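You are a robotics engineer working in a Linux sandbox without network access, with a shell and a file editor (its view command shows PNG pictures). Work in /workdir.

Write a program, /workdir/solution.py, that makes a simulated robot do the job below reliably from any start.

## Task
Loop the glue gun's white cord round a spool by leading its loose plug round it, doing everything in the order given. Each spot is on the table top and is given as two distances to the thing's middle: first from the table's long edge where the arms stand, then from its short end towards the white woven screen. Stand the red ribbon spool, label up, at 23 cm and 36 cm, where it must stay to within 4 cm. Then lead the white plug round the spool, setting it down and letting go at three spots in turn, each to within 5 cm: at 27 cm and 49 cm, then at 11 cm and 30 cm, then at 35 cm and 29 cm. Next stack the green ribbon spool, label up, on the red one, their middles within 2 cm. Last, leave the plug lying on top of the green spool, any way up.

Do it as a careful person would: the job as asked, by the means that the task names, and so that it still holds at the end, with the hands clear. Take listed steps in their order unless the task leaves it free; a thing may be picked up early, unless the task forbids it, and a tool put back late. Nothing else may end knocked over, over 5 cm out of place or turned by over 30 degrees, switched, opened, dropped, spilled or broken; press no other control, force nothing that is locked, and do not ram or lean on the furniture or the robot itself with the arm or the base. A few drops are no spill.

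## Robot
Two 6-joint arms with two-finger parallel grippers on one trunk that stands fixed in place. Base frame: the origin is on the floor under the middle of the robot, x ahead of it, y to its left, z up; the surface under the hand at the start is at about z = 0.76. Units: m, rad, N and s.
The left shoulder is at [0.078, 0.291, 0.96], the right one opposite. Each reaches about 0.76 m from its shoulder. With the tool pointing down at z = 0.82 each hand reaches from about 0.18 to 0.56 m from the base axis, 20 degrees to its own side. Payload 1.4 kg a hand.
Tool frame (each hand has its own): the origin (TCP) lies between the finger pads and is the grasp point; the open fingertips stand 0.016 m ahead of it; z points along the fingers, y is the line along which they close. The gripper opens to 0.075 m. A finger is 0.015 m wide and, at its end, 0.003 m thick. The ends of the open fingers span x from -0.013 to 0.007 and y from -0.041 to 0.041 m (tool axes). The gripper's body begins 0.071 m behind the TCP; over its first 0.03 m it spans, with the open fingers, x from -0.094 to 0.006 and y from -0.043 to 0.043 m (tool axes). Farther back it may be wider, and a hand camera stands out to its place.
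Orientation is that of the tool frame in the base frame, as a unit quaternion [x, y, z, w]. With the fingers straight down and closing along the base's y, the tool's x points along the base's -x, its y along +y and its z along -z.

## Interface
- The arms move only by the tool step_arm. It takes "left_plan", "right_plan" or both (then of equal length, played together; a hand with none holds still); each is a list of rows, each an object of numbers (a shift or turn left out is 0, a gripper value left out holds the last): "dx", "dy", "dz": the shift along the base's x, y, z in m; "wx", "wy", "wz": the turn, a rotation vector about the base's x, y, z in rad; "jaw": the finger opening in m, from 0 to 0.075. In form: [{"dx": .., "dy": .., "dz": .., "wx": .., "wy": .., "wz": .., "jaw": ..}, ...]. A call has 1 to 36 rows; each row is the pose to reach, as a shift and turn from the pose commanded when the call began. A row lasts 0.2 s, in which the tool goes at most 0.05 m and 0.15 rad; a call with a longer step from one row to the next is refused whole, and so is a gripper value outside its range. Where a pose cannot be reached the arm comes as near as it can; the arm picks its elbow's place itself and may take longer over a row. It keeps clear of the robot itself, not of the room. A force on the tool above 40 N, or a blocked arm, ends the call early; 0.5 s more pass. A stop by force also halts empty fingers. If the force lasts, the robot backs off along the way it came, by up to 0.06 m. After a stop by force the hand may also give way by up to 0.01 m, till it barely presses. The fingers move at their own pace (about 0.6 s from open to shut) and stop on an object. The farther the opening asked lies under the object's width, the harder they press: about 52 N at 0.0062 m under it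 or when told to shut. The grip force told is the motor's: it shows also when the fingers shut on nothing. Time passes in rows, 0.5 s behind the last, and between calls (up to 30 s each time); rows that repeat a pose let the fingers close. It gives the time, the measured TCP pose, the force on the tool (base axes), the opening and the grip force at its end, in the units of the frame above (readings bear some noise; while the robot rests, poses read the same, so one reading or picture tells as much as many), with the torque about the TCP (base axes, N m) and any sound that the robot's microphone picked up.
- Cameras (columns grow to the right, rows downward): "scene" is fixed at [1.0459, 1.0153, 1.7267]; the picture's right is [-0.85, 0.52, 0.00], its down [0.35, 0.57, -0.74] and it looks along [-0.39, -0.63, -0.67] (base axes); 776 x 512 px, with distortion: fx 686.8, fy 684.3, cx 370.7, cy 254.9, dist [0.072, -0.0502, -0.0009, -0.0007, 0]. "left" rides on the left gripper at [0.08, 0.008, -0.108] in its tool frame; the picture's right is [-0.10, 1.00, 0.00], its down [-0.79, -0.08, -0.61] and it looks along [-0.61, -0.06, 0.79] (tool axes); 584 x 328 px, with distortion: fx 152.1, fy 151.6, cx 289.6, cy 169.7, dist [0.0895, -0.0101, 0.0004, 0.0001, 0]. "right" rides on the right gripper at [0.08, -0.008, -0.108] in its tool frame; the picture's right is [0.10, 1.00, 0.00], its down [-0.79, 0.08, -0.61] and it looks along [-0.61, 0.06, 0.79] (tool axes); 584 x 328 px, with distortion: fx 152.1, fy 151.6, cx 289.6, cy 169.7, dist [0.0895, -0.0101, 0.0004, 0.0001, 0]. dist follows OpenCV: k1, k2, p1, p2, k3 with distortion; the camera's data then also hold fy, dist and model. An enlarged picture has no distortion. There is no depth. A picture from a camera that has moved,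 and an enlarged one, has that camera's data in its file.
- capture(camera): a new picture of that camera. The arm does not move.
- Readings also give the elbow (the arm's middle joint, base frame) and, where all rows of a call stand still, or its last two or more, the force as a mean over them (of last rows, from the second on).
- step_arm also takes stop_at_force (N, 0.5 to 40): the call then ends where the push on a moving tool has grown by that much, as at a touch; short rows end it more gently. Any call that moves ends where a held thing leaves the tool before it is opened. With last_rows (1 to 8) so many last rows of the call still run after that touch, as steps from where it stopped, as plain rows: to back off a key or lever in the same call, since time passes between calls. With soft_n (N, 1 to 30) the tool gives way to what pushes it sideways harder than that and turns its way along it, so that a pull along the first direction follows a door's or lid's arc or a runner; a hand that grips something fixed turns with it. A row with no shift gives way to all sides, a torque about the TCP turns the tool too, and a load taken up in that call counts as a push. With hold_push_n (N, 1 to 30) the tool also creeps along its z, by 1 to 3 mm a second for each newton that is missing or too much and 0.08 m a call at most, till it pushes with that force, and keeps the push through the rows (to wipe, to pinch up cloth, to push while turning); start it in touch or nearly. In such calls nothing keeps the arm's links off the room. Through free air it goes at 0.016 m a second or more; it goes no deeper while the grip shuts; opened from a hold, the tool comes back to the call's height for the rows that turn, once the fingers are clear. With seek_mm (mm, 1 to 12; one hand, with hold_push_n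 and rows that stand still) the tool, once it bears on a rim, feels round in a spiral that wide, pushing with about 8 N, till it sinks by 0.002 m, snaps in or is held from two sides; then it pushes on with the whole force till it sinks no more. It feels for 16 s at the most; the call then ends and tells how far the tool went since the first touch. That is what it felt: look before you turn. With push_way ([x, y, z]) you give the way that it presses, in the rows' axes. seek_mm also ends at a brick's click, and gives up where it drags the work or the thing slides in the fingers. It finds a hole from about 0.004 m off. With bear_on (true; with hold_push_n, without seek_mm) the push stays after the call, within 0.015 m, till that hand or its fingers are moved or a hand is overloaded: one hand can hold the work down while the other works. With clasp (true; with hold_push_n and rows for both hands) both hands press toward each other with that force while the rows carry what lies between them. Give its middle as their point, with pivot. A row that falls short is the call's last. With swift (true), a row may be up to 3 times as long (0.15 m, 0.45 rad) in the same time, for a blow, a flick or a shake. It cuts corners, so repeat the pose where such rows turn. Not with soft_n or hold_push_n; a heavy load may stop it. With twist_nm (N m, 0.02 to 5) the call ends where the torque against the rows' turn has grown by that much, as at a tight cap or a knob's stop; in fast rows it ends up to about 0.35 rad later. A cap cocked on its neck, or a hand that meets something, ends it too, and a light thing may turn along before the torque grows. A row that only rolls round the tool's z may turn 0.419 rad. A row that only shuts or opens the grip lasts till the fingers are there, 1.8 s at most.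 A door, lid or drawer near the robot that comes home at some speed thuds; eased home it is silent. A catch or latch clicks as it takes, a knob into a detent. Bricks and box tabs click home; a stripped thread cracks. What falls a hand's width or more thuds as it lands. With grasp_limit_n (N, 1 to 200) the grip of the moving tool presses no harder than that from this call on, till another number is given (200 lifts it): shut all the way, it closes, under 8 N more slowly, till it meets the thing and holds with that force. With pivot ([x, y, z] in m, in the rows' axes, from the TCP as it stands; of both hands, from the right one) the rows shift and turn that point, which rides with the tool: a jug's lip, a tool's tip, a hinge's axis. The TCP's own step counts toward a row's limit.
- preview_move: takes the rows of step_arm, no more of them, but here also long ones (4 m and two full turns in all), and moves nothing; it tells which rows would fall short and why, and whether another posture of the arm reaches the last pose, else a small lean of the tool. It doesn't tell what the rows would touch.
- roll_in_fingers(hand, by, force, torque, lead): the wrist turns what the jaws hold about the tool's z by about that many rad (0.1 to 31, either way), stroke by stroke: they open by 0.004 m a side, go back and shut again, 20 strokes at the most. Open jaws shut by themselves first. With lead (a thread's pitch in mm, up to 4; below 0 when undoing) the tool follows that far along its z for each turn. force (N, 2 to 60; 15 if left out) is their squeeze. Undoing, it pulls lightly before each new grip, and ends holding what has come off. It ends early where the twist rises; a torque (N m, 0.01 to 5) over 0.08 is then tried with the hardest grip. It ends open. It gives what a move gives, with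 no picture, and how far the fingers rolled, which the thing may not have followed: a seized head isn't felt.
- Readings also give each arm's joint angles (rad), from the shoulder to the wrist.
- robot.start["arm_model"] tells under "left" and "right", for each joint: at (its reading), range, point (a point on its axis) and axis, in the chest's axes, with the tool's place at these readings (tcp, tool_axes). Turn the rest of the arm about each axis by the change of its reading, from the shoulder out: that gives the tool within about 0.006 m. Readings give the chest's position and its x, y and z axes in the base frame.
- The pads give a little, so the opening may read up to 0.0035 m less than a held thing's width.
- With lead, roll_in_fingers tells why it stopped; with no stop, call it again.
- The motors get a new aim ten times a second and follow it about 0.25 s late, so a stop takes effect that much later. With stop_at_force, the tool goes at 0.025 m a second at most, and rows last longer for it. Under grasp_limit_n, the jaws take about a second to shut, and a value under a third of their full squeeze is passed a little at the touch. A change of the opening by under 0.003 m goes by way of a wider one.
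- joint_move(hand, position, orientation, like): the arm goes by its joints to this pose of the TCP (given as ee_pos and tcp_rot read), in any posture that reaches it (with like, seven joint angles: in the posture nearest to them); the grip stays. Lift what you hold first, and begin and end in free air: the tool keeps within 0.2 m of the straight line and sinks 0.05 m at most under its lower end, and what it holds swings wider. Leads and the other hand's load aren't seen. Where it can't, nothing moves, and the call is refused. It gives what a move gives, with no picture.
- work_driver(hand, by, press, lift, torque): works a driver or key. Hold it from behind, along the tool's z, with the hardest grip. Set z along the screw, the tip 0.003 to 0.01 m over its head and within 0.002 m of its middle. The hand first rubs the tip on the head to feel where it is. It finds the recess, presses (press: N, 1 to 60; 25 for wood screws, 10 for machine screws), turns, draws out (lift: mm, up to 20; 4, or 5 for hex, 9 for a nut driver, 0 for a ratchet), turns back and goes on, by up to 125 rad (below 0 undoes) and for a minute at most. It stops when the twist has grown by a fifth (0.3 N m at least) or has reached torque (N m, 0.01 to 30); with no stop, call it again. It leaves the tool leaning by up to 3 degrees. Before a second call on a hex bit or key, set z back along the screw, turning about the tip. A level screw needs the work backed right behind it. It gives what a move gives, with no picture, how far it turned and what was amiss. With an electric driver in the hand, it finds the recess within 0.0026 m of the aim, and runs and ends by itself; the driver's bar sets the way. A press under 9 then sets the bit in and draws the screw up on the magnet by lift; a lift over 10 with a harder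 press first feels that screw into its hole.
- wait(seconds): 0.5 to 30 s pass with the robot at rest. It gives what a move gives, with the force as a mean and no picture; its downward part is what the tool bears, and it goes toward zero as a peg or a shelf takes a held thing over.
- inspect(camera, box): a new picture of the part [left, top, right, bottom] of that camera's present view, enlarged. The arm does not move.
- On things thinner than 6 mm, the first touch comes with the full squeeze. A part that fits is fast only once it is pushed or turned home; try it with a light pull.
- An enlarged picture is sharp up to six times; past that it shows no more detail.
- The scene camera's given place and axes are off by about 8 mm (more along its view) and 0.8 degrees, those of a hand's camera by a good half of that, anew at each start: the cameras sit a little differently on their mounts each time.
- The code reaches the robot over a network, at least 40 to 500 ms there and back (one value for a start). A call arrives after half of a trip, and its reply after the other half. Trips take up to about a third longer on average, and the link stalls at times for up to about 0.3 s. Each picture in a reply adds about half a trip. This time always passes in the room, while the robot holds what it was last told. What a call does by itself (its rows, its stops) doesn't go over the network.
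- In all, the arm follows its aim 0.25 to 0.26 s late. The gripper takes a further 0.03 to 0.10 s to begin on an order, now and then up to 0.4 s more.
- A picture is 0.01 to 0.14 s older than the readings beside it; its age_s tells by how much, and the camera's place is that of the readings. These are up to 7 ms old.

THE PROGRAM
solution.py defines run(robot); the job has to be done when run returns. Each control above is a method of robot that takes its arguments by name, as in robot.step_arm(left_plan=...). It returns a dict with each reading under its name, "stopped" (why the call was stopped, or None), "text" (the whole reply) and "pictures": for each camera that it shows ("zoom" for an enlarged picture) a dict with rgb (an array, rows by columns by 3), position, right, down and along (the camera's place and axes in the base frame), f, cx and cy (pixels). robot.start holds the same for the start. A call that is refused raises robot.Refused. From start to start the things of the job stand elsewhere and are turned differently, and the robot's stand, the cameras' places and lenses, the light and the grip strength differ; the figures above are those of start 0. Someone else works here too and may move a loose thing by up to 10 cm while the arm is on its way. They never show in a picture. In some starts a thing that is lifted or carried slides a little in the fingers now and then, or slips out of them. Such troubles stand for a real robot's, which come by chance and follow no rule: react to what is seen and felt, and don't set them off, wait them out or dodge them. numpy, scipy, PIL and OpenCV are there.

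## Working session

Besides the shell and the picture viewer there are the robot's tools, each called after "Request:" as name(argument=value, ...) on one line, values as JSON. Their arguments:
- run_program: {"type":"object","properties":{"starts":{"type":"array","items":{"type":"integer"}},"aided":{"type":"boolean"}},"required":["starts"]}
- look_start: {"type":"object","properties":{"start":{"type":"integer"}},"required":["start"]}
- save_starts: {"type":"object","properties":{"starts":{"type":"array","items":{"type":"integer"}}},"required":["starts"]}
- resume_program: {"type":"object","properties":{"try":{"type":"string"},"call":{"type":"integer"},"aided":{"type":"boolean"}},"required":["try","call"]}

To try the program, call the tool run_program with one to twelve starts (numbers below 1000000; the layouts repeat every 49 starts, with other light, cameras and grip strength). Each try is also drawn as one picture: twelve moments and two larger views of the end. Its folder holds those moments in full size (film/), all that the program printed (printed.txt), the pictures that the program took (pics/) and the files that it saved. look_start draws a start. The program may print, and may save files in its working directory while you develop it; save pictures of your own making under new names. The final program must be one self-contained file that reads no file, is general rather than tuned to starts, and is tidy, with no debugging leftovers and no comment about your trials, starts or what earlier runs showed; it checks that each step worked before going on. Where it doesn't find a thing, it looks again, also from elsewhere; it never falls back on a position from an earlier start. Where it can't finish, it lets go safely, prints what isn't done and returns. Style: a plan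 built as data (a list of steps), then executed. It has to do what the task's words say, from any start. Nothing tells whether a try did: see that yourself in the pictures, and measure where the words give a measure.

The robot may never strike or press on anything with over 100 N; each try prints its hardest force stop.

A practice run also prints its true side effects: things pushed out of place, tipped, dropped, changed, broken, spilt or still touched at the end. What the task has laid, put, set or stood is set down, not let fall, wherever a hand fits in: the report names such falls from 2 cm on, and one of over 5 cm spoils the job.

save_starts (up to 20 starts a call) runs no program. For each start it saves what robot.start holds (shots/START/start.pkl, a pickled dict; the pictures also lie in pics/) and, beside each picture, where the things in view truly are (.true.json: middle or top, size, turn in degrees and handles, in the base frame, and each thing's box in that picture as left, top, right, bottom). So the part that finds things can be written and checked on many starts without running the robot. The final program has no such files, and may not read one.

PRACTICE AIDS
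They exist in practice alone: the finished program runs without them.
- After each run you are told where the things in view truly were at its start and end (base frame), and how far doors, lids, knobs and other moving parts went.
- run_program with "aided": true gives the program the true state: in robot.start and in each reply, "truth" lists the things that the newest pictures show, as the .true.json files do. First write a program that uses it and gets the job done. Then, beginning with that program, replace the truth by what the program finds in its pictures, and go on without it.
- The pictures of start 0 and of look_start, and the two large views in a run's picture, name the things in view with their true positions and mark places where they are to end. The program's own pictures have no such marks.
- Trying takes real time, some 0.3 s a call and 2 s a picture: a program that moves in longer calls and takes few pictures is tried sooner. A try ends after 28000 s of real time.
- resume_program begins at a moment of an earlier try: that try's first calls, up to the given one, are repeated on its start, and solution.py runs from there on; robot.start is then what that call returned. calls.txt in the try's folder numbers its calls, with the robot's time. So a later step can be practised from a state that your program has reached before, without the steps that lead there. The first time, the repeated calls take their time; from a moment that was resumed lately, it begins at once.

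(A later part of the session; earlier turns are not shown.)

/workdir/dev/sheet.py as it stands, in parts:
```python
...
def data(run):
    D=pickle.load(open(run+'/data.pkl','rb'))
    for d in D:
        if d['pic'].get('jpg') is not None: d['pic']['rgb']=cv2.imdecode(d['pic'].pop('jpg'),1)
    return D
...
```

```bash
cd /workdir; cat src/a_head.py src/d_arm.py
```

```text
"""Lead the glue gun's plug round the red spool, stack the green spool on that and lay the plug on top."""
import re
from collections import namedtuple

import cv2
import numpy as np
from scipy import ndimage
from scipy.spatial.transform import Rotation

UP = np.array([0.0, 0.0, 1.0])
FLAT = np.array([1.0, 1.0, 0.0])
TABLE_Z = 0.76
TRAVEL_Z = 0.895  # the hand's lowest point stays above this between places
PLINTH_X, PLINTH_Z = 0.152, 0.845  # the front and the top of the robot's own plinth

# Sizes of the things, in metres.
SPOOL_RADIUS, RIBBON_RADIUS, LABEL_RADIUS, SPOOL_HEIGHT = 0.035, 0.031, 0.028, 0.034
OTHER_COLOUR = {"red": "green", "green": "red"}

# The hand, in its tool frame.
OPEN = 0.075
FINGERTIP = np.array([0.007, 0.0, 0.016])


def unit(v):
    return v / np.linalg.norm(v, axis=-1, keepdims=True)


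def gap(a, b):
    """Distance between places, seen from above."""
    return np.linalg.norm((np.asarray(a) - b)[..., :2], axis=-1)


def gap_to_way(point, start, end):
    """Distance from a place to a straight way, seen from above."""
    return gap(np.linspace(start, end, 40), point).min()


def angle_between(a, b):
    return Rotation.from_matrix(a @ b.T).magnitude()


def grid(*values):
    """All combinations of the values, as one flat array for each."""
    return [part.ravel() for part in np.meshgrid(*values)]


def at_height(point, z):
    return np.array([point[0], point[1], z])


def wrap(angle):
    return (angle + np.pi) % (2 * np.pi) - np.pi


def heading(v):
    return np.arctan2(v[..., 1], v[..., 0])


def turn_z(angle):
    return Rotation.from_rotvec(np.outer(angle, UP)).as_matrix().reshape(np.shape(angle) + (3, 3))


# ---------------------------------------------------------------- moving

HAND_BALLS = np.array([(0, 0, 0), (-0.015, 0, -0.04), (-0.07, 0, -0.08), (-0.015, 0, -0.08), (-0.044, 0, -0.12),
                       (0.04, 0, -0.11), (0.08, 0, -0.108)])
BALLS = np.array([0.03, 0.045, 0.08, 0.065, 0.045, 0.02, 0.025, 0.045, 0.05, 0.04, 0.04])


def outside(a, b):
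    """Distance from a corner-shaped solid, given the distances beyond its two faces; negative inside it."""
    return np.hypot(np.maximum(a, 0), np.maximum(b, 0)) + np.minimum(np.maximum(a, b), 0)


def tool_rotation(bearing, pitch, yaw, roll):
    """Tool orientation from the arm's bearing and its wrist angles; all zero is fingers down, camera behind."""
    bearing, pitch, yaw, roll = np.broadcast_arrays(bearing, pitch, yaw, roll)
    lean = Rotation.from_euler("ZYX", np.stack([bearing, -pitch, yaw], -1).reshape(-1, 3)).as_matrix()
    return (lean @ np.diag([-1.0, 1.0, -1.0]) @ turn_z(roll.ravel() * 1.0)).reshape(roll.shape + (3, 3))


def hand_outline(opening):
    """Points on the outside of the fingers, the gripper's body and the camera, in the tool frame."""
    fingers = [(x, side * (opening / 2 + thick), z) for side in (-1, 1)
               for z, thick, xs in ((0.016, 0.003, (-0.013, 0.007)), (-0.01, 0.007, (-0.025, 0.007)),
                                    (-0.04, 0.016, (-0.05, -0.02, 0.007)), (-0.065, 0.026, (-0.06, -0.03, 0.007)))
               for x in xs]
    body = [(x, y, z) for x, z in ((-0.094, -0.065), (-0.094, -0.1), (-0.085, -0.14), (0.007, -0.071))
            for y in np.linspace(-0.06, 0.06, 5)]
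    camera = [np.array([0.08, 0.0, -0.108]) + d for d in np.r_[np.eye(3), -np.eye(3)] * [0.017, 0.025, 0.017]]
    return np.array(fingers + body + camera + [(0.04, 0.0, -0.11)])


def hand_solids(opening):
    """Convex solids that cover the fingers and the gripper's body, in the tool frame."""
    cuts = ((0.017, 0.004, -0.007), (-0.004, 0.008, -0.017), (-0.03, 0.02, -0.035), (-0.052, 0.03, -0.06), (-0.071, 0.03, -0.09))
    solids = [[(x, y, z) for x in (-0.094, 0.008) for y in (-0.062, 0.062) for z in (-0.06, -0.1)]]
    for side in (-1, 1):
        for pair in zip(cuts, cuts[1:]):
            solids.append([(x, side * (opening / 2 + y), z) for z, thick, back in pair
                           for x in (back, 0.008) for y in (-0.001, thick)])
    return np.array(solids)


class Reach:
    """Closed-form kinematics of one arm, from the robot's own description of it."""

    def __init__(self, model, chest):
        joints = [0, 1, 3, 4, 5, 6]
        points, axes = np.array(model["point"])[joints] + chest, np.array(model["axis"])[joints]
        tcp, rot = np.array(model["tcp"]) + chest, np.array(model["tool_axes"]).T
        wrist = points[5] + axes[5] * ((points[4] - points[5]) @ axes[5])
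        self.base = at_height(points[0], points[1, 2])
        self.stand_off = gap(points[1], self.base)
        self.links = np.linalg.norm(np.diff([*points[1:4], wrist], axis=0), axis=1)
        self.wrist = rot.T @ (wrist - tcp)
        ranges = np.array(model["range"])[joints[1:]]
        self.limits = ranges + (self.joints(tcp, rot)[0] - np.array(model["at"])[joints[1:]])[:, None]
        self.limits[3:] = np.diff(ranges[3:]) / 2 * [-1, 1]

    def wrist_angles(self, pos, rot):
        """Bearing, pitch, yaw and roll, as tool_rotation takes them."""
        z, x = rot[..., 2], rot[..., 0]
        out = unit((pos + rot @ self.wrist - self.base) * FLAT)
        pitch = np.arctan2((z * out).sum(-1), -z[..., 2])
        yaw = np.arcsin(np.clip((z * np.cross(UP, out)).sum(-1), -1, 1))
        back = -out * np.cos(pitch)[..., None] - UP * np.sin(pitch)[..., None]
        roll = np.arctan2((np.cross(back, x) * z).sum(-1), (back * x).sum(-1))
        return np.stack([heading(out), pitch, yaw, roll], -1)

    def joints(self, pos, rot):
        """Shoulder, elbow and the three wrist joints for tool poses, and the span from shoulder to wrist."""
        _, pitch, yaw, roll = np.moveaxis(self.wrist_angles(pos, rot), -1, 0)
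        upper, fore, link = self.links
        wrist = pos + rot @ self.wrist
        out = gap(wrist, self.base) - self.stand_off - link * np.sin(pitch)
        rise = wrist[..., 2] - self.base[2] + link * np.cos(pitch)
        span = np.hypot(out, rise)
        bend = np.arccos(np.clip((span ** 2 - upper ** 2 - fore ** 2) / (2 * upper * fore), -1, 1))
        shoulder = np.arctan2(out, rise) - np.arctan2(fore * np.sin(bend), upper + fore * np.cos(bend))
        return np.stack([shoulder, bend, np.pi - pitch - shoulder - bend, yaw, roll], -1), span

    def spare(self, pos, rot):
        """Reach left over at these tool poses; negative where a pose is out of reach or near a joint's end."""
        q, span = self.joints(pos, rot)
        free = ((q > self.limits[:, 0] + 0.08) & (q < self.limits[:, 1] - 0.08)).all(-1)
        free &= (abs(q[..., 3]) < 0.9) & (span > 0.15)
        return np.where(free, self.links[:2].sum() - span, -1.0)

    def ease(self, pos, rot, spare):
        """These poses, changed as far as the arm's length, its wrist and the robot's body demand."""
        for _ in range(8):
            q, span = self.joints(pos, rot)
            bearing, pitch, yaw, roll = self.wrist_angles(pos, rot).T
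            pos = pos + np.outer(np.maximum(0.008 - self.room(pos, rot), 0.0), [0.7, 0.0, 0.3])
            pos = pos - np.maximum(span - self.links[:2].sum() + spare, 0.0)[:, None] * turn_z(bearing)[..., 0]
            pitch = pitch + 0.6 * np.clip(q[:, 2] - self.limits[2, 1] + 0.08, 0.0, 0.3)
            rot = tool_rotation(bearing, pitch, np.clip(yaw, -0.95, 0.95), np.clip(roll, *self.limits[4] * 0.97))
        return pos, rot

    def between(self, pos, rot, step):
        """Poses a row apart on the way from the first of these through the others, turning by the wrist's own angles."""
        places = np.c_[pos, self.wrist_angles(pos, rot)]
        fine = tool_rotation(*np.linspace(places[:-1, 3:], places[1:, 3:], 11).T)
        turns = 10 * np.arccos(np.clip(((fine[:, 1:] * fine[:, :-1]).sum((2, 3)) - 1) / 2, -1, 1)).max(1)
        counts = np.maximum(np.linalg.norm(np.diff(pos, axis=0), axis=1) / step, turns / 0.14).astype(int) + 1
        way = np.concatenate([np.linspace(a, b, count + 1)[1:] for a, b, count in zip(places, places[1:], counts)])
        return way[:, :3], tool_rotation(*way[:, 3:].T)

    def balls(self, pos, rot):
        """Centres of the balls (radii in BALLS) that cover the hand and the forearm at these poses."""
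        shoulder = self.joints(pos, rot)[0][..., :1]
        pitch = self.wrist_angles(pos, rot)[..., 1:2]
        wrist = pos + rot @ self.wrist
        out = unit((wrist - self.base) * FLAT)
        elbow = self.base + self.stand_off * out + self.links[0] * (np.sin(shoulder) * out + np.cos(shoulder) * UP)
        joint = wrist - self.links[2] * (np.sin(pitch) * out - np.cos(pitch) * UP)
        arm = np.stack([wrist, joint, 0.67 * joint + 0.33 * elbow, 0.33 * joint + 0.67 * elbow], -2)
        return np.concatenate([pos[..., None, :] + HAND_BALLS @ np.swapaxes(rot, -1, -2), arm], -2)

    def room(self, pos, rot):
        """How far the hand stays from the robot's plinth and from the foot of its own arm."""
        balls = self.balls(pos, rot)
        plinth = outside(balls[..., 0] - PLINTH_X, balls[..., 2] - PLINTH_Z)
        foot = outside(gap(balls, self.base) - 0.055, balls[..., 2] - self.base[2])
        return np.minimum((np.minimum(plinth, foot) - BALLS).min(-1), gap(pos + rot @ self.wrist, self.base) - 0.06)

    def facing(self, pos, pitch=0.0, roll=0.0):
        """The orientation that leans the fingers outwards by pitch at this place."""
        rot = tool_rotation(heading(pos - self.base), pitch, 0.0, roll)
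        return tool_rotation(heading(pos + rot @ self.wrist - self.base), pitch, 0.0, roll)


class Hand:
    """One arm with its gripper and camera."""

    def __init__(self, link, name):
        start = link.robot.start
        self.link, self.name, self.bias = link, name, np.zeros(3)
        self.reach = Reach(start["arm_model"][name], np.array(start["chest position"]))
        self.aim = self.pose()
        self.lens = View(start["pictures"][name])
        pos, rot = self.aim
        self.mount = rot.T @ (self.lens.position - pos), self.lens.axes @ rot
        self.shifts = []

    def pose(self):
        reading = self.link.reading
        return reading[f"{self.name}_ee_pos"] - self.bias, Rotation.from_quat(reading[f"{self.name}_tcp_rot"]).as_matrix()

    def correct(self, error):
        """Allow from now on for an error in the places that this hand measures."""
        self.bias, self.reach.base = self.bias + error, self.reach.base - error
        self.aim = self.aim[0] - error, self.aim[1]

    def opening(self):
        return self.link.reading[f"{self.name}_opening"]

    def send(self, rows, **options):
        """Play rows that start from the present aim; False if they were stopped or fell short."""
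        reading = self.link.reading = self.link.robot.step_arm(**{f"{self.name}_plan": rows}, **options)
        short = re.search(r"out of reach.*?row (\d+)", reading["text"])
        if reading["stopped"]:
            self.aim = self.pose()
        elif short:
            last = rows[int(short[1]) - 1]
            self.aim = self.aim[0] + [last.get(axis, 0.0) for axis in ("dx", "dy", "dz")], self.pose()[1]
        return not (reading["stopped"] or short)

    def way(self, poses, step, spare=0.008):
        """Places and orientations a step apart from the present aim through the poses, kept within the arm's means."""
        return self.reach.ease(*self.reach.between(*map(np.array, zip(self.aim, *poses)), step), spare)

    def follow(self, poses, step=0.015, jaw=None, spare=0.008):
        """Move through the poses, or near them; False if the move was stopped or fell short."""
        way = zip(self.aim, *zip(*self.way(poses, step, spare)))
        way = list(zip(*self.reach.between(*map(np.array, way), 0.048)))
        way.append(way[-1])
        while way:
            batch, way = way[:36], way[36:]
            pos, rot = map(np.array, zip(*batch))
            values = np.c_[pos - self.aim[0], Rotation.from_matrix(rot @ self.aim[1].T).as_rotvec()]
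            grip = {} if jaw is None else {"jaw": jaw}
            if not self.send([dict(zip(("dx", "dy", "dz", "wx", "wy", "wz"), row), **grip) for row in values.tolist()]):
                return False
            self.aim = batch[-1]
        return True

    def error(self, pos, rot):
        now_pos, now_rot = self.pose()
        return pos - now_pos, Rotation.from_matrix(rot @ now_rot.T)

    def shift(self, by, step=0.01):
        return self.follow([(self.aim[0] + by, self.aim[1])], step, spare=0.003)

    def settle(self, pos, rot, tolerance=(0.003, 0.003, 0.003), tries=4):
        """Correct the aim until the readings agree with the pose, within a tolerance along each tool axis."""
        for attempt in range(tries + 1):
            shift, turn = self.error(pos, rot)
            off = abs(shift @ rot) > tolerance
            if not off.any() and turn.magnitude() < 0.04:
                return True
            aim = self.aim[0] + 0.8 * rot @ (shift @ rot * np.where(off, 1.0, 0.5))
            if attempt == tries or np.linalg.norm(aim - pos) > 0.025:
                return False
            self.follow([(aim, turn.as_matrix() @ self.aim[1])], 0.01, spare=0.003)

    def travel(self, pos, rot, jaw=None):
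        """Go to a pose, or near it, by way of the free air over the things on the table."""
        def raised(pos, rot):
            lowest = (pos[:, None] + hand_outline(OPEN) @ np.swapaxes(rot, 1, 2))[..., 2].min(1)
            return pos + np.outer(np.maximum(TRAVEL_Z - lowest, 0.0), UP), rot

        if gap(self.aim[0], pos) > 0.04 or self.error(pos, rot)[1].magnitude() > 0.3:
            ends = raised(*map(np.array, zip(self.aim, (pos, rot))))
            over = zip(*raised(*self.reach.between(*ends, 0.04)))
            if not self.follow([next(zip(*ends)), *over], 0.046, jaw):
                return False
        return self.follow([(pos, rot)], 0.025, jaw)

    def play(self):
        """How far the joints' friction can hold the hand above its aim: the more, the farther the arm is stretched."""
        return np.interp(gap(self.aim[0], self.reach.base), (0.45, 0.72), (0.0, 0.01))

    def touch_down(self, level, doubt, press=0.008):
        """Lower the hand towards a level until it, or what it holds, bears on something; returns the height of that."""
        self.shift(UP * min(level + doubt - self.pose()[0][2], 0.0), 0.008)
        heights = [np.inf, self.pose()[0][2]]
        seq = [heights[1] - level, heights[1] - self.aim[0][2]]  # DEV
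        for _ in range(20):
            self.shift(-0.004 * UP)
            now = self.pose()[0][2]
            seq += [heights[-1] - now]  # DEV
            if now < level - 2 * doubt or (heights[-2] - now < 0.0025 and self.aim[0][2] < now - self.play() - press):
                break
            heights.append(now)
        note("  down", now - level, self.aim[0][2] - now, "r", gap(self.aim[0], self.reach.base), np.round(np.array(seq) * 1000, 1))
        self.shift(UP * max(now - self.play() - 0.003 - self.aim[0][2], 0.0))
        return now

    def set_jaw(self, opening, force=None):
        return self.send([{"jaw": opening}] * 2, **({"grasp_limit_n": force} if force else {}))

    def look(self, point=None, radius=None):
        """A picture from the hand camera; enlarged round a point if one is given."""
        pos, rot = self.pose()
        if point is None:
            picture = self.link.robot.capture(camera=self.name)["pictures"][self.name]
        else:
            self.lens.position, self.lens.axes = pos + rot @ self.mount[0], self.mount[1] @ rot.T
            picture = self.link.enlarge(self.name, self.lens, point, radius)
            if self.opening() > 0.05:
                shift = camera_shift(View(picture, -self.bias), pos, rot, self.opening())
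                if shift is not None:
                    self.shifts.append(shift)
        view = View(picture, rot @ np.median(self.shifts or [np.zeros(3)], axis=0) - self.bias)
        view.hide(pos + hand_solids(self.opening()) @ rot.T)
        return view


class Link:
    """The robot and its latest readings."""

    def __init__(self, robot):
        self.robot, self.reading = robot, robot.start

    def enlarge(self, camera, lens, point, radius):
        """An enlarged picture of a ball round the point."""
        sight = unit(point - lens.position)
        side = unit(np.cross(sight, lens.axes[1]))
        pixels = lens.project(point + radius * np.array([side, -side, np.cross(sight, side), np.cross(side, sight)]))
        middle, half = pixels.mean(0), np.ptp(pixels, axis=0) / 2
        half = lens.size / 2 * np.clip((2 * half / lens.size).max(), 1 / 6, 0.9)
        middle = np.clip(middle, half, lens.size - half)
        box = np.r_[np.ceil(middle - half), np.floor(middle + half)].astype(int).tolist()
        return self.robot.inspect(camera=camera, box=box)["pictures"]["zoom"]
```

```bash
cd /workdir; cat src/b_view.py; cat dev/x.py | head -150
```

```text
# ---------------------------------------------------------------- seeing

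class View:
    """A picture together with the geometry of the camera that took it."""

    def __init__(self, picture, shift=0.0):
        self.rgb = picture["rgb"].astype(np.float32)
        self.position = np.array(picture["position"]) + shift
        self.axes = np.array([picture["right"], picture["down"], picture["along"]])
        self.focal = np.array([picture["f"], picture.get("fy", picture["f"])])
        self.centre = np.array([picture["cx"], picture["cy"]])
        self.dist = np.array(picture.get("dist", np.zeros(5)), float)
        self.size = np.array(self.rgb.shape[1::-1])
        self.clear = np.ones(self.rgb.shape[:2], np.uint8)

    def hide(self, solids):
        """Mark what lies behind these convex solids as not shown."""
        for corners in solids:
            cv2.fillConvexPoly(self.clear, cv2.convexHull(self.project(corners).round().astype(np.int32)), 0)

    def project(self, points):
        """Pixels of points in the base frame."""
        local = (points - self.position) @ self.axes.T
        x, y = np.moveaxis(local[..., :2] / np.maximum(local[..., 2:], 1e-4), -1, 0)
        field = np.sum((np.maximum(abs(self.centre), abs(self.size - self.centre)) / self.focal) ** 2)
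        r2 = np.minimum(x * x + y * y, min(field, 4.5))
        k1, k2, _, _, k3 = self.dist
        scale = 1 + r2 * (k1 + r2 * (k2 + r2 * k3))
        return np.clip(np.stack([x * scale, y * scale], -1) * self.focal + self.centre, -2e4, 2e4)

    def rays(self, pixels):
        flat = (np.reshape(pixels, (-1, 1, 2)) - self.centre) / self.focal
        flat = cv2.undistortPoints(flat, np.eye(3), self.dist)[:, 0]
        return unit(np.c_[flat, np.ones(len(flat))] @ self.axes).reshape(np.shape(pixels)[:-1] + (3,))

    def nearest(self, point, guess, doubt, depth_doubt=np.inf):
        """The place on the line of sight through a point that best suits a guess (doubt by axis) and the point's depth."""
        sight = point - self.position
        weights, own = sight / doubt ** 2, sight @ sight / depth_doubt ** 2
        return self.position + sight * ((guess - self.position) @ weights + own) / (sight @ weights + own)

    def sample(self, points):
        """The picture resampled at a grid of points, and which of them it shows."""
        pixels = self.project(points).astype(np.float32)
        shown = cv2.remap(self.clear, pixels, None, cv2.INTER_NEAREST) > 0
        return cv2.remap(self.rgb, pixels, None, cv2.INTER_LINEAR, borderMode=cv2.BORDER_REPLICATE), shown

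    def from_above(self, centre, half, step):
        """The level of centre seen from above, rows along x and columns along y: picture, shown, points."""
        x, y = (np.arange(-round(h / step), round(h / step) + 1) * step for h in np.broadcast_to(half, 2))
        points = centre + np.stack(np.meshgrid(x, y, [0.0], indexing="ij"), -1)[:, :, 0]
        return (*self.sample(points), points)


def blur(image, sigma):
    return cv2.GaussianBlur(image.astype(np.float32), (0, 0), sigma)


def correlate(image, kernel):
    return cv2.filter2D(image.astype(np.float32), -1, kernel.astype(np.float32), borderType=cv2.BORDER_CONSTANT)


def table_colour(view):
    """The colour of the bare table top in this picture."""
    rgb, shown, _ = view.from_above(np.array([0.45, 0.0, TABLE_Z]), (0.2, 0.3), 0.005)
    pixels = rgb[shown] if shown.sum() > 50 else view.rgb.reshape(-1, 3)
    light = pixels.sum(1)
    return np.median(pixels[light >= np.percentile(light, 40)], axis=0)


def find_edge(points, weight, inward, spread=0.2):
    """The straight line through the most edge points, as (point on it, inward normal), or None."""
    best = (0.0, None, None)
    for angle in np.arange(-spread, spread, 0.003):
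        normal = turn_z(angle) @ inward
        offsets = points @ normal
        votes, bins = np.histogram(offsets, np.arange(-1.5, 1.5, 0.002), weights=weight)
        votes = ndimage.uniform_filter1d(votes, 3) * 3
        if votes.max() > best[0]:
            best = (votes.max(), normal, bins[votes.argmax()] + 0.001)
    support, normal, offset = best
    if support < 0.08:
        return None
    on_line = points[abs(points @ normal - offset) < 0.004]
    middle = on_line.mean(0)
    across = np.r_[np.linalg.svd((on_line - middle)[:, :2], full_matrices=False)[2][1], 0.0]
    return middle, across * np.sign(across @ inward), support


def table_edge(view, inward, centre, half):
    """The table top's edge that faces the given way, within half of centre."""
    step = 0.002
    rgb, shown, points = view.from_above(at_height(centre, TABLE_Z), half, step)
    tone = np.log(blur(rgb, 1.0) + 8) - np.log(table_colour(view) + 8)
    light = tone.mean(2)
    like_table = shown & (light > -0.75) & (np.ptp(tone, axis=2) < 0.22)
    axis, sign = int(abs(inward[1])), int(inward.sum())
    rise = sign * np.gradient(light, axis=axis)
    inside = np.roll(ndimage.uniform_filter1d(like_table * 1.0, 13, axis), -9 * sign, axis)
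    outside = np.roll(ndimage.uniform_filter1d(light, 9, axis), 6 * sign, axis)
    crest = (rise > 0.035) & (rise >= ndimage.maximum_filter1d(rise, 5, axis))
    crest &= (inside > 0.9) & (outside < np.roll(light, -4 * sign, axis) - 0.2)
    crest &= ndimage.binary_erosion(shown, iterations=5)
    return find_edge(points[crest], np.full(crest.sum(), step), inward)


def colour_share(rgb, white, colour):
    """How red or green each pixel is, from 0 to 1."""
    r, g, b = np.moveaxis(rgb / white, -1, 0)
    if colour == "red":
        return np.clip(((r - np.maximum(g, b)) / (r + 0.1) - 0.12) / 0.2, 0, 1)
    return np.clip(((g - np.maximum(r, b - 0.03)) / (g + 0.1) - 0.04) / 0.1, 0, 1)


def ring(inner, outer):
    """An averaging kernel over a ring, radii in pixels."""
    n = int(outer) + 2
    radius = np.hypot(*np.mgrid[-n:n + 1, -n:n + 1])
    kernel = np.clip(radius - inner + 0.5, 0, 1) * np.clip(outer - radius + 0.5, 0, 1)
    return kernel / kernel.sum()


def ring_angles(kernel):
    """The direction of each pixel of a kernel from its middle."""
    n = len(kernel) // 2
    return np.arctan2(*np.mgrid[-n:n + 1, -n:n + 1][::-1])


def spot_spool(view, colour, centre, half):
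    """Rough middle of the top of the spool of this colour within half of centre, or None."""
    step = 0.003
    rgb, shown, points = view.from_above(centre, half, step)
    share = colour_share(rgb, table_colour(view), colour) * shown
    score = correlate(share, ring(-1, 0.028 / step)) - 2 * correlate(share, ring(0.075 / step, 0.09 / step))
    best = np.unravel_index(score.argmax(), score.shape)
    return points[best] if score[best] > 0.1 else None


def edge_tensor(rgb, sigma, floor):
    """Strength of edges (0 to 1) times cos and sin of twice their normal's angle."""
    tone = np.log(blur(rgb, sigma) + 10)
    tone = np.dstack([tone.mean(2), 2 * (tone[..., 2] - tone[..., 0])])
    a, b = np.gradient(tone, axis=(0, 1))
    aa, bb, ab = (a * a).sum(2), (b * b).sum(2), (a * b).sum(2)
    norm = aa + bb + floor ** 2
    return (aa - bb) / norm, 2 * ab / norm


def ribbon_band(eye, scale, step):
    """An averaging kernel over the ribbon that shows beside a spool's top, given the eye's place from that top."""
    drop, rim = 0.028 / (0.028 + eye[2] / scale), SPOOL_RADIUS * scale / step
    shift = eye[:2] * drop / step
    n = int(rim + min(abs(shift).max(), rim))
    x, y = np.mgrid[-n:n + 1, -n:n + 1]
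    band = (np.hypot(x - shift[0], y - shift[1]) < RIBBON_RADIUS * scale * (1 - drop) / step - 2) & (np.hypot(x, y) > rim + 2)
    return band / max(band.sum(), 0.5 * rim ** 2)


def measure_spool(view, colour, guess):
    """Middle of a spool's top from its label, rim and ribbon, whose size gives the distance; None if they don't show."""
    step, white = 0.0007, table_colour(view)
    rgb, shown, points = view.from_above(guess, 0.075, step)
    cos2, sin2 = (part * shown for part in edge_tensor(rgb, 1.2, 0.02))
    share = (colour_share(rgb, white, colour) - 2 * colour_share(rgb, white, OTHER_COLOUR[colour])) * shown
    unlike_rim = abs(share) + np.clip((0.45 - (rgb / white).mean(2)) / 0.2, 0, 1) * shown
    best, top = 0.56, None
    for scale in np.arange(0.76, 1.28, 0.012):
        label, rim = LABEL_RADIUS * scale / step, SPOOL_RADIUS * scale / step
        score = 0.3 * correlate(share, ring(label - 5, label - 2)) - 0.5 * correlate(unlike_rim, ring(label + 2, rim - 2))
        for radius, weight in ((label, 0.6), (rim, 0.4)):
            kernel = ring(radius - 0.7, radius + 0.7)
            angle = 2 * ring_angles(kernel)
            score += weight * (correlate(cos2, kernel * np.cos(angle)) + correlate(sin2, kernel * np.sin(angle)))
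        score /= np.maximum(correlate(shown, ring(label, rim)), 0.65)
        score += 0.3 * correlate(share, ribbon_band(view.position - guess, scale, step))
        if score.max() > best:
            middle = points[np.unravel_index(score.argmax(), score.shape)]
            best, top = score.max(), view.position + (middle - view.position) / scale
    measure_spool.best = best  # DEV
    return top


def label_hidden(view, colour, top):
    """The share of a spool's label that something broader than its print, or than a cord, hides."""
    rgb, shown, points = view.from_above(top, 0.04, 0.001)
    label = shown & (gap(points, top) < LABEL_RADIUS - 0.002)
    other = ndimage.binary_opening(colour_share(rgb, table_colour(view), colour) < 0.3, ring(-1, 5) > 0)
    return (other & label).sum() / max(label.sum(), 1000)


def measure_foot(view, colour, guess):
    """Middle of a spool's foot on the level of guess, from the near lower edge of its ribbon; None if that is hidden."""
    step = 0.001
    rgb, shown, points = view.from_above(guess, 0.08, step)
    share, score = colour_share(rgb, table_colour(view), colour) * shown, 0.0
    for inner, outer, weight in ((-0.003, 0.0, 1), (0.0, 0.003, -1), (0.003, 0.03, -2)):
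        kernel = ring((RIBBON_RADIUS + inner) / step, (RIBBON_RADIUS + outer) / step)
        kernel *= np.cos(ring_angles(kernel) - heading(view.position - guess)) > 0.4
        score = score + weight * correlate(share, kernel / kernel.sum())
    best = np.unravel_index(score.argmax(), score.shape)
    return points[best] if score[best] > 0.25 else None


def camera_shift(view, pos, rot, opening):
    """How far a hand camera truly sits from its stated place (tool axes), judged by the fingertips; or None."""
    step, n = 0.00025, 28
    middle = pos + rot @ FINGERTIP
    sight = unit(middle - view.position)
    across = unit(rot[:, 1] - sight * (sight @ rot[:, 1]))
    back = np.cross(across, sight) * -np.sign(np.cross(across, sight) @ rot[:, 0])
    rows, cols = np.mgrid[-n:n + 1, -n:n + 1] * step
    tips, strengths = [], []
    for side in (-1, 1):
        nominal = middle + side * rot[:, 1] * (opening / 2 + 0.001)
        a, b = np.mgrid[-90:91, -90:91] * step
        points = nominal + a[..., None] * back + side * b[..., None] * across
        light = np.log(blur(view.sample(points)[0].mean(2), 1.0) + 10)
        inside = (rows > 0) & (cols > -0.0009 - 0.1 * rows) & (cols < 0.0011 + 0.62 * rows)
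        outside = ndimage.binary_dilation(inside, iterations=7) & ~inside
        score = correlate(light, outside / outside.sum() - inside / inside.sum())[n:-n, n:-n]
        best = np.unravel_index(score.argmax(), score.shape)
        tips.append(points[n:-n, n:-n][best])
        strengths.append(score[best])
    apart = tips[1] - tips[0]
    scale = (opening + 0.002) / np.linalg.norm(apart)
    if min(strengths) < 0.5 or abs(scale - 1) > 0.1 or abs(unit(apart) @ back) > 0.04:
        return None
    return rot.T @ (middle - view.position - scale * (np.mean(tips, 0) - view.position))



def rel(j,p): return np.round((np.asarray(p)-_O[0])*100,1)
def pose_text(rot):
    a=Rotation.from_matrix(rot).as_euler('ZXY',degrees=True); return f'{(a[0]+90+180)%360-180:.0f}/{a[1]:.0f}/{a[2]:.0f}'
def note_plug(j,tag,view,p):
    t=_TRUTH.get('plug'); _DATA[-1]['fit']=(tuple(p),tuple(p),0); _DATA[-1]['shift']=view.position-_DATA[-1]['pic']['position']
    note('   '+tag,f'{p.score:.2f}',rel(j,p.centre),pose_text(p.rot),'el%.0f'%np.degrees(np.arcsin(unit(view.position-p.centre)[2])),'|',*([rel(j,t['centre']),(t['yaw']+90+180)%360-180,t['tilt']] if t else []),'i',len(_DATA)-1,'call',j.link.robot.n)
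def note_plugs(j,tag,view,ps):
    for p in ps:
        if p is None: note('   '+tag,'none i',len(_DATA)-1)
        else: note_plug(j,tag,view,p)
def note_inhand(j,hand,tag):
    v=hand.look(hand.pose()[0],0.05); pos,rot=hand.pose(); t=_TRUTH.get('plug'); d=_DATA[-1]
    d['tag']='inhand '+tag; d['belief']=tuple(j.plug); d['bias']=hand.bias.copy(); d['shift']=v.position-d['pic']['position']; d['step']=_O[1]; d['spools']=dict(j.spools)
    if t: note('   INHAND',tag,np.round((np.array(t['centre'])-pos)@rot*100,1),(t['yaw']+270)%360-180,t['tilt'],round(hand.opening(),4),'i',len(_DATA)-1)
def spools_true(j): return [rel(j,np.array(x['centre'])+[0,0,0.017]) for x in _DATA[-1]['truth'] if x['name']=='ribbon spool' and gap(x['centre'],_O[0])<0.4]
def note_spool(j,hand,colour,top):
    T=spools_true(j); m=None if top is None else rel(j,top)
    note('   spool',colour,hand.name[0],m,'%.2f'%measure_spool.best,'err',*([min((m-t for t in T),key=np.linalg.norm).round(1)] if T and top is not None else []),'i',len(_DATA)-1,'call',j.link.robot.n)
def note_foot(j,foot,found):
    note('   FOOT',None if found is None else np.round((found-foot)*100,1),*spools_true(j),'i',len(_DATA)-1)
def note_way(j,hand,i,pose):
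    sh,tu=hand.error(*pose); note('   WAY',i,hand.name[0],rel(j,hand.pose()[0]),'off',np.round(sh*100,1),round(np.degrees(tu.magnitude())),hand.opening())
def note_held(j,hand):
    note('   HELD',rel(j,hand.pose()[0]),round(hand.opening(),3)); snap(j,_O[1]+'.h')
def snap(j,tag):
    c=View(j.link.robot.start['pictures']['scene']).project(_O[0]+[0.07,-0.05,0.03]).astype(int); w,h=(150,99)
    c=np.clip(c,[w,h],[776-w,512-h]); r=j.link.robot.inspect(camera='scene',box=[int(c[0]-w),int(c[1]-h),int(c[0]+w),int(c[1]+h)]); _DATA[-1]['tag']=tag
    t=_TRUTH.get('plug')
    if t: note(tag,'plug',rel(j,t['centre']),(t['yaw']+270)%360-180,t['tilt'],*[rel(j,x['centre']) for x in r['truth'] if x['name']=='ribbon spool'],'call',j.link.robot.n,'t',j.link.reading['time_s'])
_O=[np.zeros(3),'']; _LAST='end'
def run(robot):
    robot=_Rec(robot); j=Job(robot)
    f=[t for t in robot.start.get('truth',[]) if t['name']=='craft table far end']
    if f: f=f[0]['top']; _O[0]=np.array([f[0]-0.35+0.23,f[1]+0.22-0.36,TABLE_Z])
    note('origin',_O[0])
    try:
        for tag,(name,step,details) in zip('table find hand match aside red s1 s2 s3 stacked end'.split(),PLAN):
            _O[1]=tag; note('STEP',name,'call',robot.n); step(j,**details)
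            if tag=='table':
                if not f: _O[0]=j.spot(0.23,0.36); note('origin',_O[0])
                note('goal error',rel(j,j.spot(0.23,0.36)))
            if tag=='end': j.clear_hands(); robot.wait(seconds=3)
            if tag in('red','s1','s2','s3','stacked','end'): snap(j,tag)
            if tag==_LAST: break
        note('RESULT done')
    except Unfinished as e: note('UNFINISHED',e); print('UNFINISHED',e); j.clear_hands(); snap(j,'end')
    except Exception: note('CRASH',_tb.format_exc()); print('CRASH')
    finally: _pickle.dump(_DATA,open('data.pkl','wb'))
```

```bash
cd /workdir; ls runs | tail -15; ls runs/033_12345; grep -n "STEP stack" -A70 runs/033_12345/printed.txt | cut -c1-170 | head -110
```

```text
032_start334
032_start336
032_start338
033_start1025
033_start1027
033_start12345
033_start23456
033_start34567
033_start45678
033_start5000
033_start67890
033_start7777
033_start78901
033_start89012
033_start997ls: cannot access 'runs/033_12345': No such file or directory
grep: runs/033_12345/printed.txt: No such file or directory
```

```bash
cd /workdir; cat dev/rec.py; cat dev/ph.py; cat dev/stages.py dev/pk.py; cat dev/resume.py
```

```text
# ---- development recorder
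import pickle as _pickle, traceback as _tb
_LOG=open('log.txt','w'); _DATA=[]; _TRUTH={}
np.set_printoptions(precision=4,suppress=True,linewidth=200)
def note(*a):
    print(*[round(x,4) if isinstance(x,float) else x for x in a],file=_LOG); _LOG.flush()
class _Rec:
    def __init__(s,r): s._r=r; s.start=r.start; s.Refused=r.Refused; s.last=r.start; s.tag=''; s.n=0
    def __getattr__(s,name):
        f=getattr(s._r,name)
        def call(**kw):
            r=f(**kw); s.n+=1
            if 'time_s' in r: s.last=r
            if r.get('stopped'): note('   STOP',name,r['stopped'])
            extra=[l for l in r['text'].split('\n') if 'sound' in l or 'short' in l or 'heard' in l]
            if extra: note('   TEXT',extra[0][:10],extra[0][-95:])
            for t in r.get('truth') or []:
                if t['name']=='glue gun plug': _TRUTH['plug']=t
            for k,p in r.get('pictures',{}).items():
                cam=kw.get('camera',k); q=dict(p); q['rgb']=None
                q['jpg']=cv2.imencode('.png',p['rgb'])[1]
                _DATA.append(dict(n=s.n,cam=cam,zoom=k=='zoom',tag=_tb.extract_stack()[-4].name+'/'+_tb.extract_stack()[-3].name,pic=q,t=s.last['time_s'],
                    truth=[t for t in r.get('truth') or [] if t['name'] in('glue gun plug','ribbon spool','craft table far end')],
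                    pose=None if cam=='scene' else (np.array(s.last[cam+'_ee_pos']),Rotation.from_quat(s.last[cam+'_tcp_rot']).as_matrix()),
                    opening=None if cam=='scene' else s.last[cam+'_opening']))
            return r
        return call
"""compact log: ph.py 024_4 ..."""
import sys,re,glob
for a in sys.argv[1:]:
  for r in sorted(glob.glob('/workdir/runs/'+a.replace('_','_start'))):
    out=['==',r.split('/')[-1]]; n=dict(F=0,P=0,G=0,S=0,T=0)
    for l in open(r+'/log.txt'):
        l=re.sub(r'\s+',' ',l).strip().replace('[ ','[').replace(' ]',']')
        for k,w in (('F','FIND'),('P','PLUG'),('G','opening'),('S','spool'),('T','TEXT')): n[k]+=l.startswith(w)
        m=re.match(r'(\S+) plug \[(\S+) (\S+) (\S+)\] (\S+) (\S+) (.*) call (\d+)',l)
        if m:
            sp=' '.join('(%.1f,%.1f%s)'%(float(x),float(y),'' if abs(float(z)-1.7)<.3 or abs(float(z)-5.1)<.3 else ' z'+z) for x,y,z in re.findall(r'\[(\S+) (\S+) (\S+)\]',m[7]) if abs(float(y))<20)
            if not m[1].endswith('.h') or m[1].startswith('end'):
                out.append('\n %s P(%.1f,%.1f,%.1f) h%.0f t%s %s c%s %s'%(m[1],*map(float,m.groups()[1:5]),m[6],sp,m[8],' '.join(k+str(v) for k,v in n.items() if v))); n=dict.fromkeys(n,0)
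        if l.startswith(('STOP','UNFIN','CRASH','goal error','bias')): out.append(l[:80])
    print(*out)
import sys; sys.path.insert(0,'/workdir/dev')
from sheet import *
import glob
for f in ('a_head','b_view'): exec(open(f'/workdir/src/{f}.py').read())
ims=[];L=[]; tags=sys.argv[1].split(',')
for r in sum([sorted(glob.glob('/workdir/runs/'+a.replace('_','_start'))) for a in sys.argv[2:]],[]):
  D=data(r); l=open(r+'/log.txt').readline(); o=np.array(l[l.index('[')+1:l.index(']')].split(),float)
  for t in tags:
    d=[d for d in D if d['cam']=='scene' and d['tag']==t]
    if not d: ims.append(np.zeros((10,10,3))); L.append(''); continue
    d=d[-1]; v=View(d['pic']); im=v.rgb
    if not d['zoom']:
        c=v.project(o+[0.08,-0.08,0.02]).astype(int); im=np.pad(v.rgb,((200,200),(200,200),(0,0)))[c[1]+200-100:c[1]+200+100,c[0]+200-150:c[0]+200+150]
    ims.append(im); L.append(r.split('/')[-1].replace('start','')+' '+t)
n=len(tags) if len(tags)>2 else 6 if len(ims)>8 else 4
n=n if n<7 else (n+1)//2
sheet(ims,w=min(400,1900//n),cols=n,labels=L,aspect=0.66)
"""pk.py 021_46:2,3 021_12:5,6 -> sheet of recorded pictures"""
import sys; sys.path.insert(0,'/workdir/dev')
from sheet import *
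ims=[];L=[]
for a in sys.argv[1:]:
    r,k=a.split(':'); D=data('/workdir/runs/'+r.replace('_','_start'))
    for i in map(int,k.split(',')): ims.append(D[i]['pic']['rgb']); L.append(f'{r} {i}')
n=min(len(ims),3 if len(ims)<7 else 4); sheet(ims,w=1400//max(n,3),cols=n,labels=L,aspect=0.58)

def resumed(robot,layout):
    class R: pass
    robot=_Rec(robot)
    robot.start=_pickle.load(open(f'/workdir/shots/{layout}/start.pkl','rb'))
    j=Job(robot); j.link.reading=robot.wait(seconds=0.5)
    for h in j.hands: h.aim=h.pose()
    return robot,j
def snap(j,tag):
    r=j.link.robot.capture(camera='scene'); _DATA[-1]['tag']=tag
    t=_TRUTH['plug']; note(tag,'plug',t['centre'],t['yaw'],t['tilt'],[x['centre'] for x in r['truth'] if x['name']=='ribbon spool'],[(x['centre'],x['yaw']) for x in r['truth'] if x['name'] in('hot glue gun','wooden slat')],'call',j.link.robot.n)
```

```bash
cd /workdir; grep -n "STEP stack" -A70 runs/033_start12345/log.txt | cut -c1-190 | head -90
```

```text
111:STEP stack the green spool on the red one call 264
112-   spool red l [ 2.8 -2.3  2.5] 1.21 err [-0.1 -0.1 -0.9] i 56 call 267
113-   spool red l [ 2.8 -2.3  2.5] 1.23 err [-0.1 -0.1 -0.9] i 57 call 268
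114-PLAN red left 0.0
115-   spool red l [ 3.1 -2.3  2.9] 1.22 err [ 0.2 -0.1 -0.5] i 58 call 270
116-   spool red l [ 3.3 -2.5  2.9] 1.21 err [ 0.4 -0.3 -0.5] i 59 call 273
117-  at [ 0.0012 -0.0002  0.0019] [-0.001  -0.0004  0.    ]
118-  opening 0.0691
119-  down -0.0055 -0.0108 r 0.4213 [11.7 -4.   0.7  2.2  3.2  2.4  5.7  3.2 -0.4  0.2]
120-   spool red l [-0.4 -0.5  2.8] 1.21 err [ 0.1 -0.2 -0.6] i 60 call 290
121-   spool red l [-0.4 -0.5  2.8] 1.20 err [ 0.1 -0.2 -0.6] i 61 call 292
122-   spool green l [ 1.2 27.2  2.8] 1.23 err [ 0.2 -1.1 -0.6] i 62 call 295
123-   spool green l [ 1.3 27.2  2.8] 1.21 err [ 0.3 -1.1 -0.6] i 63 call 297
124-  at [0.0004 0.0014 0.0012] [-0.0001 -0.0003  0.    ]
125-  opening 0.0688
126-   spool red l [-0.3 -0.9  3.7] 1.27 err [ 0.2 -0.6  0.3] i 64 call 302
127-  down 0.0082 -0.013 r 0.4241 [14.7 -0.5  2.3  1.2  2.1  0.7  0.2]
128-   spool green l [-1.3 -0.2  6.2] 0.69 err [-1.1  0.5  1.2] i 65 call 314
129-   spool green l None 0.56 err i 66 call 317
130-   spool green l None 0.56 err i 66 call 317
131-   spool green l None 0.56 err i 68 call 319
132-   spool green l None 0.56 err i 68 call 319
133-   spool green l [-1.2 -0.1  6.2] 0.69 err [-1.   0.6  1.2] i 71 call 324
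134-PLAN green left 0.0
135-   spool green l [-1.4 -0.1  6.2] 0.62 err [-1.2  0.6  1.2] i 72 call 326
136-   spool green l None 0.56 err i 73 call 330
137-   spool green l None 0.56 err i 73 call 330
138-   spool green l None 0.56 err i 75 call 332
139-   spool green l None 0.56 err i 75 call 332
140-   spool green l [-1.1 -0.1  6.2] 0.69 err [-0.9  0.6  1.2] i 78 call 336
141-PLAN green left 2.2918
142-   spool green l [-1.6 -0.4  5.8] 0.63 err [-1.4  0.3  0.8] i 79 call 339
143-   spool green l None 0.56 err i 80 call 342
144-   spool green l None 0.56 err i 80 call 342
145-   spool green l None 0.56 err i 82 call 344
146-   spool green l None 0.56 err i 82 call 344
147-   spool green l [-1.2 -0.3  6.2] 0.69 err [-1.   0.4  1.2] i 85 call 349
148-PLAN green left 0.0
149-   spool green l [-1.   0.4  6.2] 0.67 err [-0.8  1.1  1.2] i 86 call 352
150-   spool green l [-0.8  0.5  5.9] 0.59 err [-0.6  1.2  0.9] i 87 call 355
151-   spool green l [0.7 1.  6.2] 0.59 err [0.9 1.7 1.2] i 88 call 358
152-   spool green l [-0.6  0.6  6.2] 0.67 err [-0.4  1.3  1.2] i 89 call 361
153-   spool green l [0.6 0.7 6. ] 0.60 err [0.8 1.4 1. ] i 90 call 365
154-   spool green l [-0.6  0.5  6. ] 0.67 err [-0.4  1.2  1. ] i 91 call 369
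155-PLAN green left 0.0
156-   spool green l [-1.4 -1.   5.6] 0.69 err [-1.2 -0.3  0.6] i 92 call 372
157-   spool green l [-1.4 -1.2  5.1] 0.61 err [-1.2 -0.5  0.1] i 93 call 375
158-   spool green l [-1.4 -1.2  5.1] 0.60 err [-1.2 -0.5  0.1] i 94 call 377
159-  at [0.0016 0.0003 0.0008] [ 0.0012 -0.0002  0.    ]
160-  opening 0.0731
161-  down 0.0168 -0.016 r 0.3871 [16.8  8.   0.1 -0.1]
162-   spool green l [ 1.8 27.6  2.7] 1.23 err [ 0.  -1.2 -0.7] i 95 call 388
163-   spool red l [-5.2 -5.6  3.4] 1.35 err [-0.4  0.   0. ] i 96 call 391
164-   spool red l [-5.2 -5.6  3.2] 1.21 err [-0.4  0.  -0.2] i 97 call 392
165-PLAN red left 0.0
166-   spool red l [-4.6 -5.4  2.8] 1.23 err [ 0.2  0.2 -0.6] i 98 call 395
167-   spool red l [-4.3 -5.4  2.9] 1.21 err [ 0.5  0.2 -0.5] i 99 call 398
168-   spool red l [-4.3 -5.5  2.9] 1.22 err [ 0.5  0.1 -0.5] i 100 call 400
169-  at [-0.0002  0.      0.    ] [-0.0035  0.0002  0.    ]
170-  opening 0.0688
171-  down -0.0056 -0.0134 r 0.423 [13.3  0.3  1.8  2.   3.6  4.4  4.   2.1  0.5  0.5]
172-   spool red l [-0.1 -0.9  2.8] 1.22 err [ 0.2 -0.1 -0.6] i 101 call 419
173-   spool red l [-0.2 -0.9  2.8] 1.21 err [ 0.1 -0.1 -0.6] i 102 call 421
174-   spool green l [ 7.7 27.3  2.7] 1.27 err [-0.4 -1.2 -0.7] i 103 call 424
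175-   spool green l [ 8.6 27.3  2.1] 1.34 err [ 0.5 -1.2 -1.3] i 104 call 425
176-   spool red l [-0.5 -0.7  2.8] 1.23 err [-0.2  0.1 -0.6] i 105 call 428
177-   spool red l [-0.1 -0.8  2.6] 1.20 err [ 0.2  0.  -0.8] i 106 call 430
178-   spool green l [ 8.5 27.4  2.9] 1.22 err [ 0.4 -1.1 -0.5] i 107 call 433
179-   spool green l [ 8.5 27.5  3. ] 1.20 err [ 0.4 -1.  -0.4] i 108 call 436
180-   spool green l [ 8.4 27.7  3. ] 1.19 err [ 0.3 -0.8 -0.4] i 109 call 441
181-   spool green l [ 8.5 27.7  3. ] 1.20 err [ 0.4 -0.8 -0.4] i 110 call 443
```

```bash
cd /workdir; sed -n 296,316p runs/033_start12345/calls.txt | cut -c1-260; cd dev; cat sheet.py; python3 - <<'E'
from sheet import *
D=data('/workdir/runs/033_start12345')
for i in (63,64,65):
    d=D[i]; print(i,d['n'],d['pose'][0].round(4),d['opening'],[(t['name'],t['centre'],t['tilt']) for t in d['truth']])
E
```

```text
296 484.2 s step_arm
297 484.4 s inspect
298 487.6 s step_arm
299 490.2 s step_arm
300 491.9 s step_arm
301 495.7 s step_arm
302 495.9 s inspect
303 499.1 s step_arm
304 500.2 s step_arm
305 501.4 s step_arm
306 502.5 s step_arm
307 503.6 s step_arm
308 504.7 s step_arm
309 506.2 s step_arm
310 507.3 s step_arm
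311 508.4 s step_arm
312 509.6 s step_arm
313 511.9 s step_arm
314 512.1 s inspect
315 514.6 s step_arm
316 515.9 s step_arm
import sys,pickle,cv2,numpy as np
def data(run):
    D=pickle.load(open(run+'/data.pkl','rb'))
    for d in D:
        if d['pic'].get('jpg') is not None: d['pic']['rgb']=cv2.imdecode(d['pic'].pop('jpg'),1)
    return D
def sheet(ims,out='/workdir/dev/a.png',w=300,cols=6,labels=None,aspect=0.6):
    o=[]
    for i,im in enumerate(ims):
        if im.ndim==2: im=np.dstack([im]*3)
        im=np.clip(im,0,255).astype(np.uint8)
        h=int(w*aspect); s=min(w/im.shape[1],h/im.shape[0])
        im=cv2.resize(np.ascontiguousarray(im[:,:,::-1]),(int(im.shape[1]*s),int(im.shape[0]*s)),interpolation=cv2.INTER_AREA)
        im=np.pad(im,((0,h-im.shape[0]),(0,w-im.shape[1]),(0,0)))
        cv2.putText(im,str(labels[i] if labels else i),(3,14),0,0.45,(255,0,255),1); o.append(im)
    while len(o)%cols: o.append(o[0]*0)
    cv2.imwrite(out,np.vstack([np.hstack(o[i:i+cols]) for i in range(0,len(o),cols)]))
if __name__=='__main__':
    D=data(sys.argv[1])
    idx=[i for i,d in enumerate(D) if len(sys.argv)<3 or eval(sys.argv[2])]
    w=int(sys.argv[3]) if len(sys.argv)>3 else 300
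    sheet([D[i]['pic']['rgb'] for i in idx],w=w,cols=1800//w,labels=[f"{i} c{D[i]['n']} {D[i]['cam']} {D[i]['tag']}" for i in idx])Traceback (most recent call last):
  File "<stdin>", line 4, in <module>
KeyError: 'centre'
```

```bash
cd /workdir/dev; python3 - <<'E'
from sheet import *
from scipy.spatial.transform import Rotation
D=data('/workdir/runs/033_start12345')
for i in (61,63,64,65):
    d=D[i]; print(i,d['n'],d['pose'][0].round(4),Rotation.from_matrix(d['pose'][1]).as_euler('ZYX',degrees=True).round(1),d['opening'],[(t['name'][:8],t.get('centre'),t.get('tilt')) for t in d['truth']])
E
python3 pk.py 033_12345:61,63,64,65
```

```text
61 292 [0.4245 0.0942 0.8356] [ 150.3   -0.6 -180. ] 0.0749 [('ribbon s', [0.425, 0.087, 0.777], 0), ('craft ta', None, None), ('glue gun', [0.559, 0.164, 0.777], 36), ('ribbon s', [0.44, 0.373, 0.777], 0)]
63 297 [0.4412 0.3699 0.8208] [-169.4    0.5  179.7] 0.0749 [('ribbon s', [0.425, 0.087, 0.777], 0), ('craft ta', None, None), ('glue gun', [0.559, 0.164, 0.777], 36), ('ribbon s', [0.44, 0.373, 0.777], 0)]
64 302 [0.5081 0.1618 0.8294] [ 150.8   -0.3 -179.9] 0.0684 [('ribbon s', [0.425, 0.087, 0.777], 0), ('craft ta', None, None), ('glue gun', [0.559, 0.164, 0.777], 36), ('ribbon s', [0.502, 0.159, 0.821], 2)]
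65 314 [0.4276 0.0915 0.8833] [ 150.6    0.7 -180. ] 0.0749 [('ribbon s', [0.383, 0.034, 0.777], 0), ('craft ta', None, None), ('glue gun', [0.559, 0.164, 0.777], 36), ('ribbon s', [0.428, 0.083, 0.793], 34)]
```

View /workdir/dev/a.png

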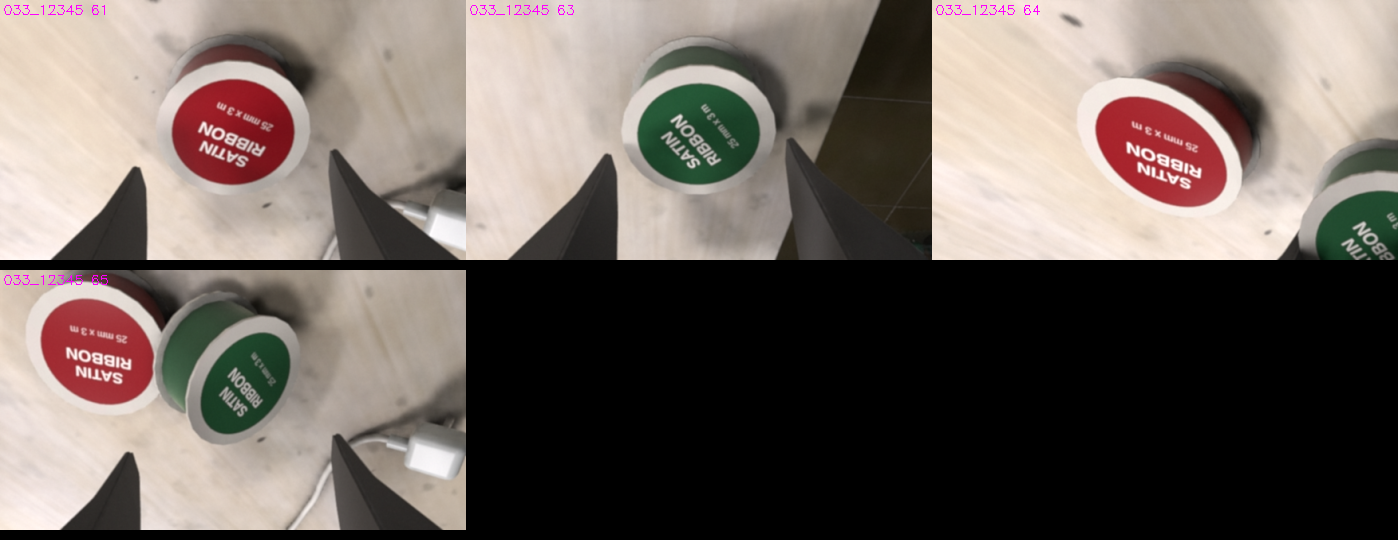

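```bash
cd /workdir; python3 - <<'E'
import glob,re
for r in sorted(glob.glob('runs/0[23]*_start*')):
    try: L=open(r+'/log.txt').read().split('\n')
    except: continue
    step=''
    for i,l in enumerate(L):
        if l.startswith('STEP'): step=l[5:40]
        if 'STOP' in l: print(r[5:],step,'|',l.strip()[:70])
E
```

```text
021_start43  | STOP step_arm stopped in row 6 (right hand): the force on the tool pas
021_start43  | STOP step_arm stopped in row 2 (right hand): the force on the tool pas
025_start65 stand the green spool between the h | STOP step_arm stopped in row 2 (left hand): the held thing left the to
025_start66 lead the plug to the first spot cal | STOP step_arm stopped in row 1 (right hand): the force on the tool pas
025_start74 lead the plug to the third spot cal | STOP step_arm stopped in row 4 (left hand): the held thing left the to
025_start95 lead the plug to the third spot cal | STOP step_arm stopped in row 10 (left hand): the held thing left the t
026_start66 lead the plug to the first spot cal | STOP step_arm stopped in row 8 (right hand): the held thing left the t
026_start66 lead the plug to the first spot cal | STOP step_arm stopped in row 5 (right hand): the held thing left the t
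027_start17 lead the plug to the first spot cal | STOP step_arm stopped in row 2 (right hand): the force on the tool pas
029_start59 lead the plug to the second spot ca | STOP step_arm stopped in row 8 (right hand): the held thing left the t
033_start45678 lay the plug on the green spool cal | STOP step_arm stopped in row 9 (left hand): the held thing left the to
033_start45678 lay the plug on the green spool cal | STOP step_arm stopped in row 4 (left hand): the held thing left the to
033_start89012 stack the green spool on the red on | STOP step_arm stopped in row 8 (left hand): the held thing left the to
```

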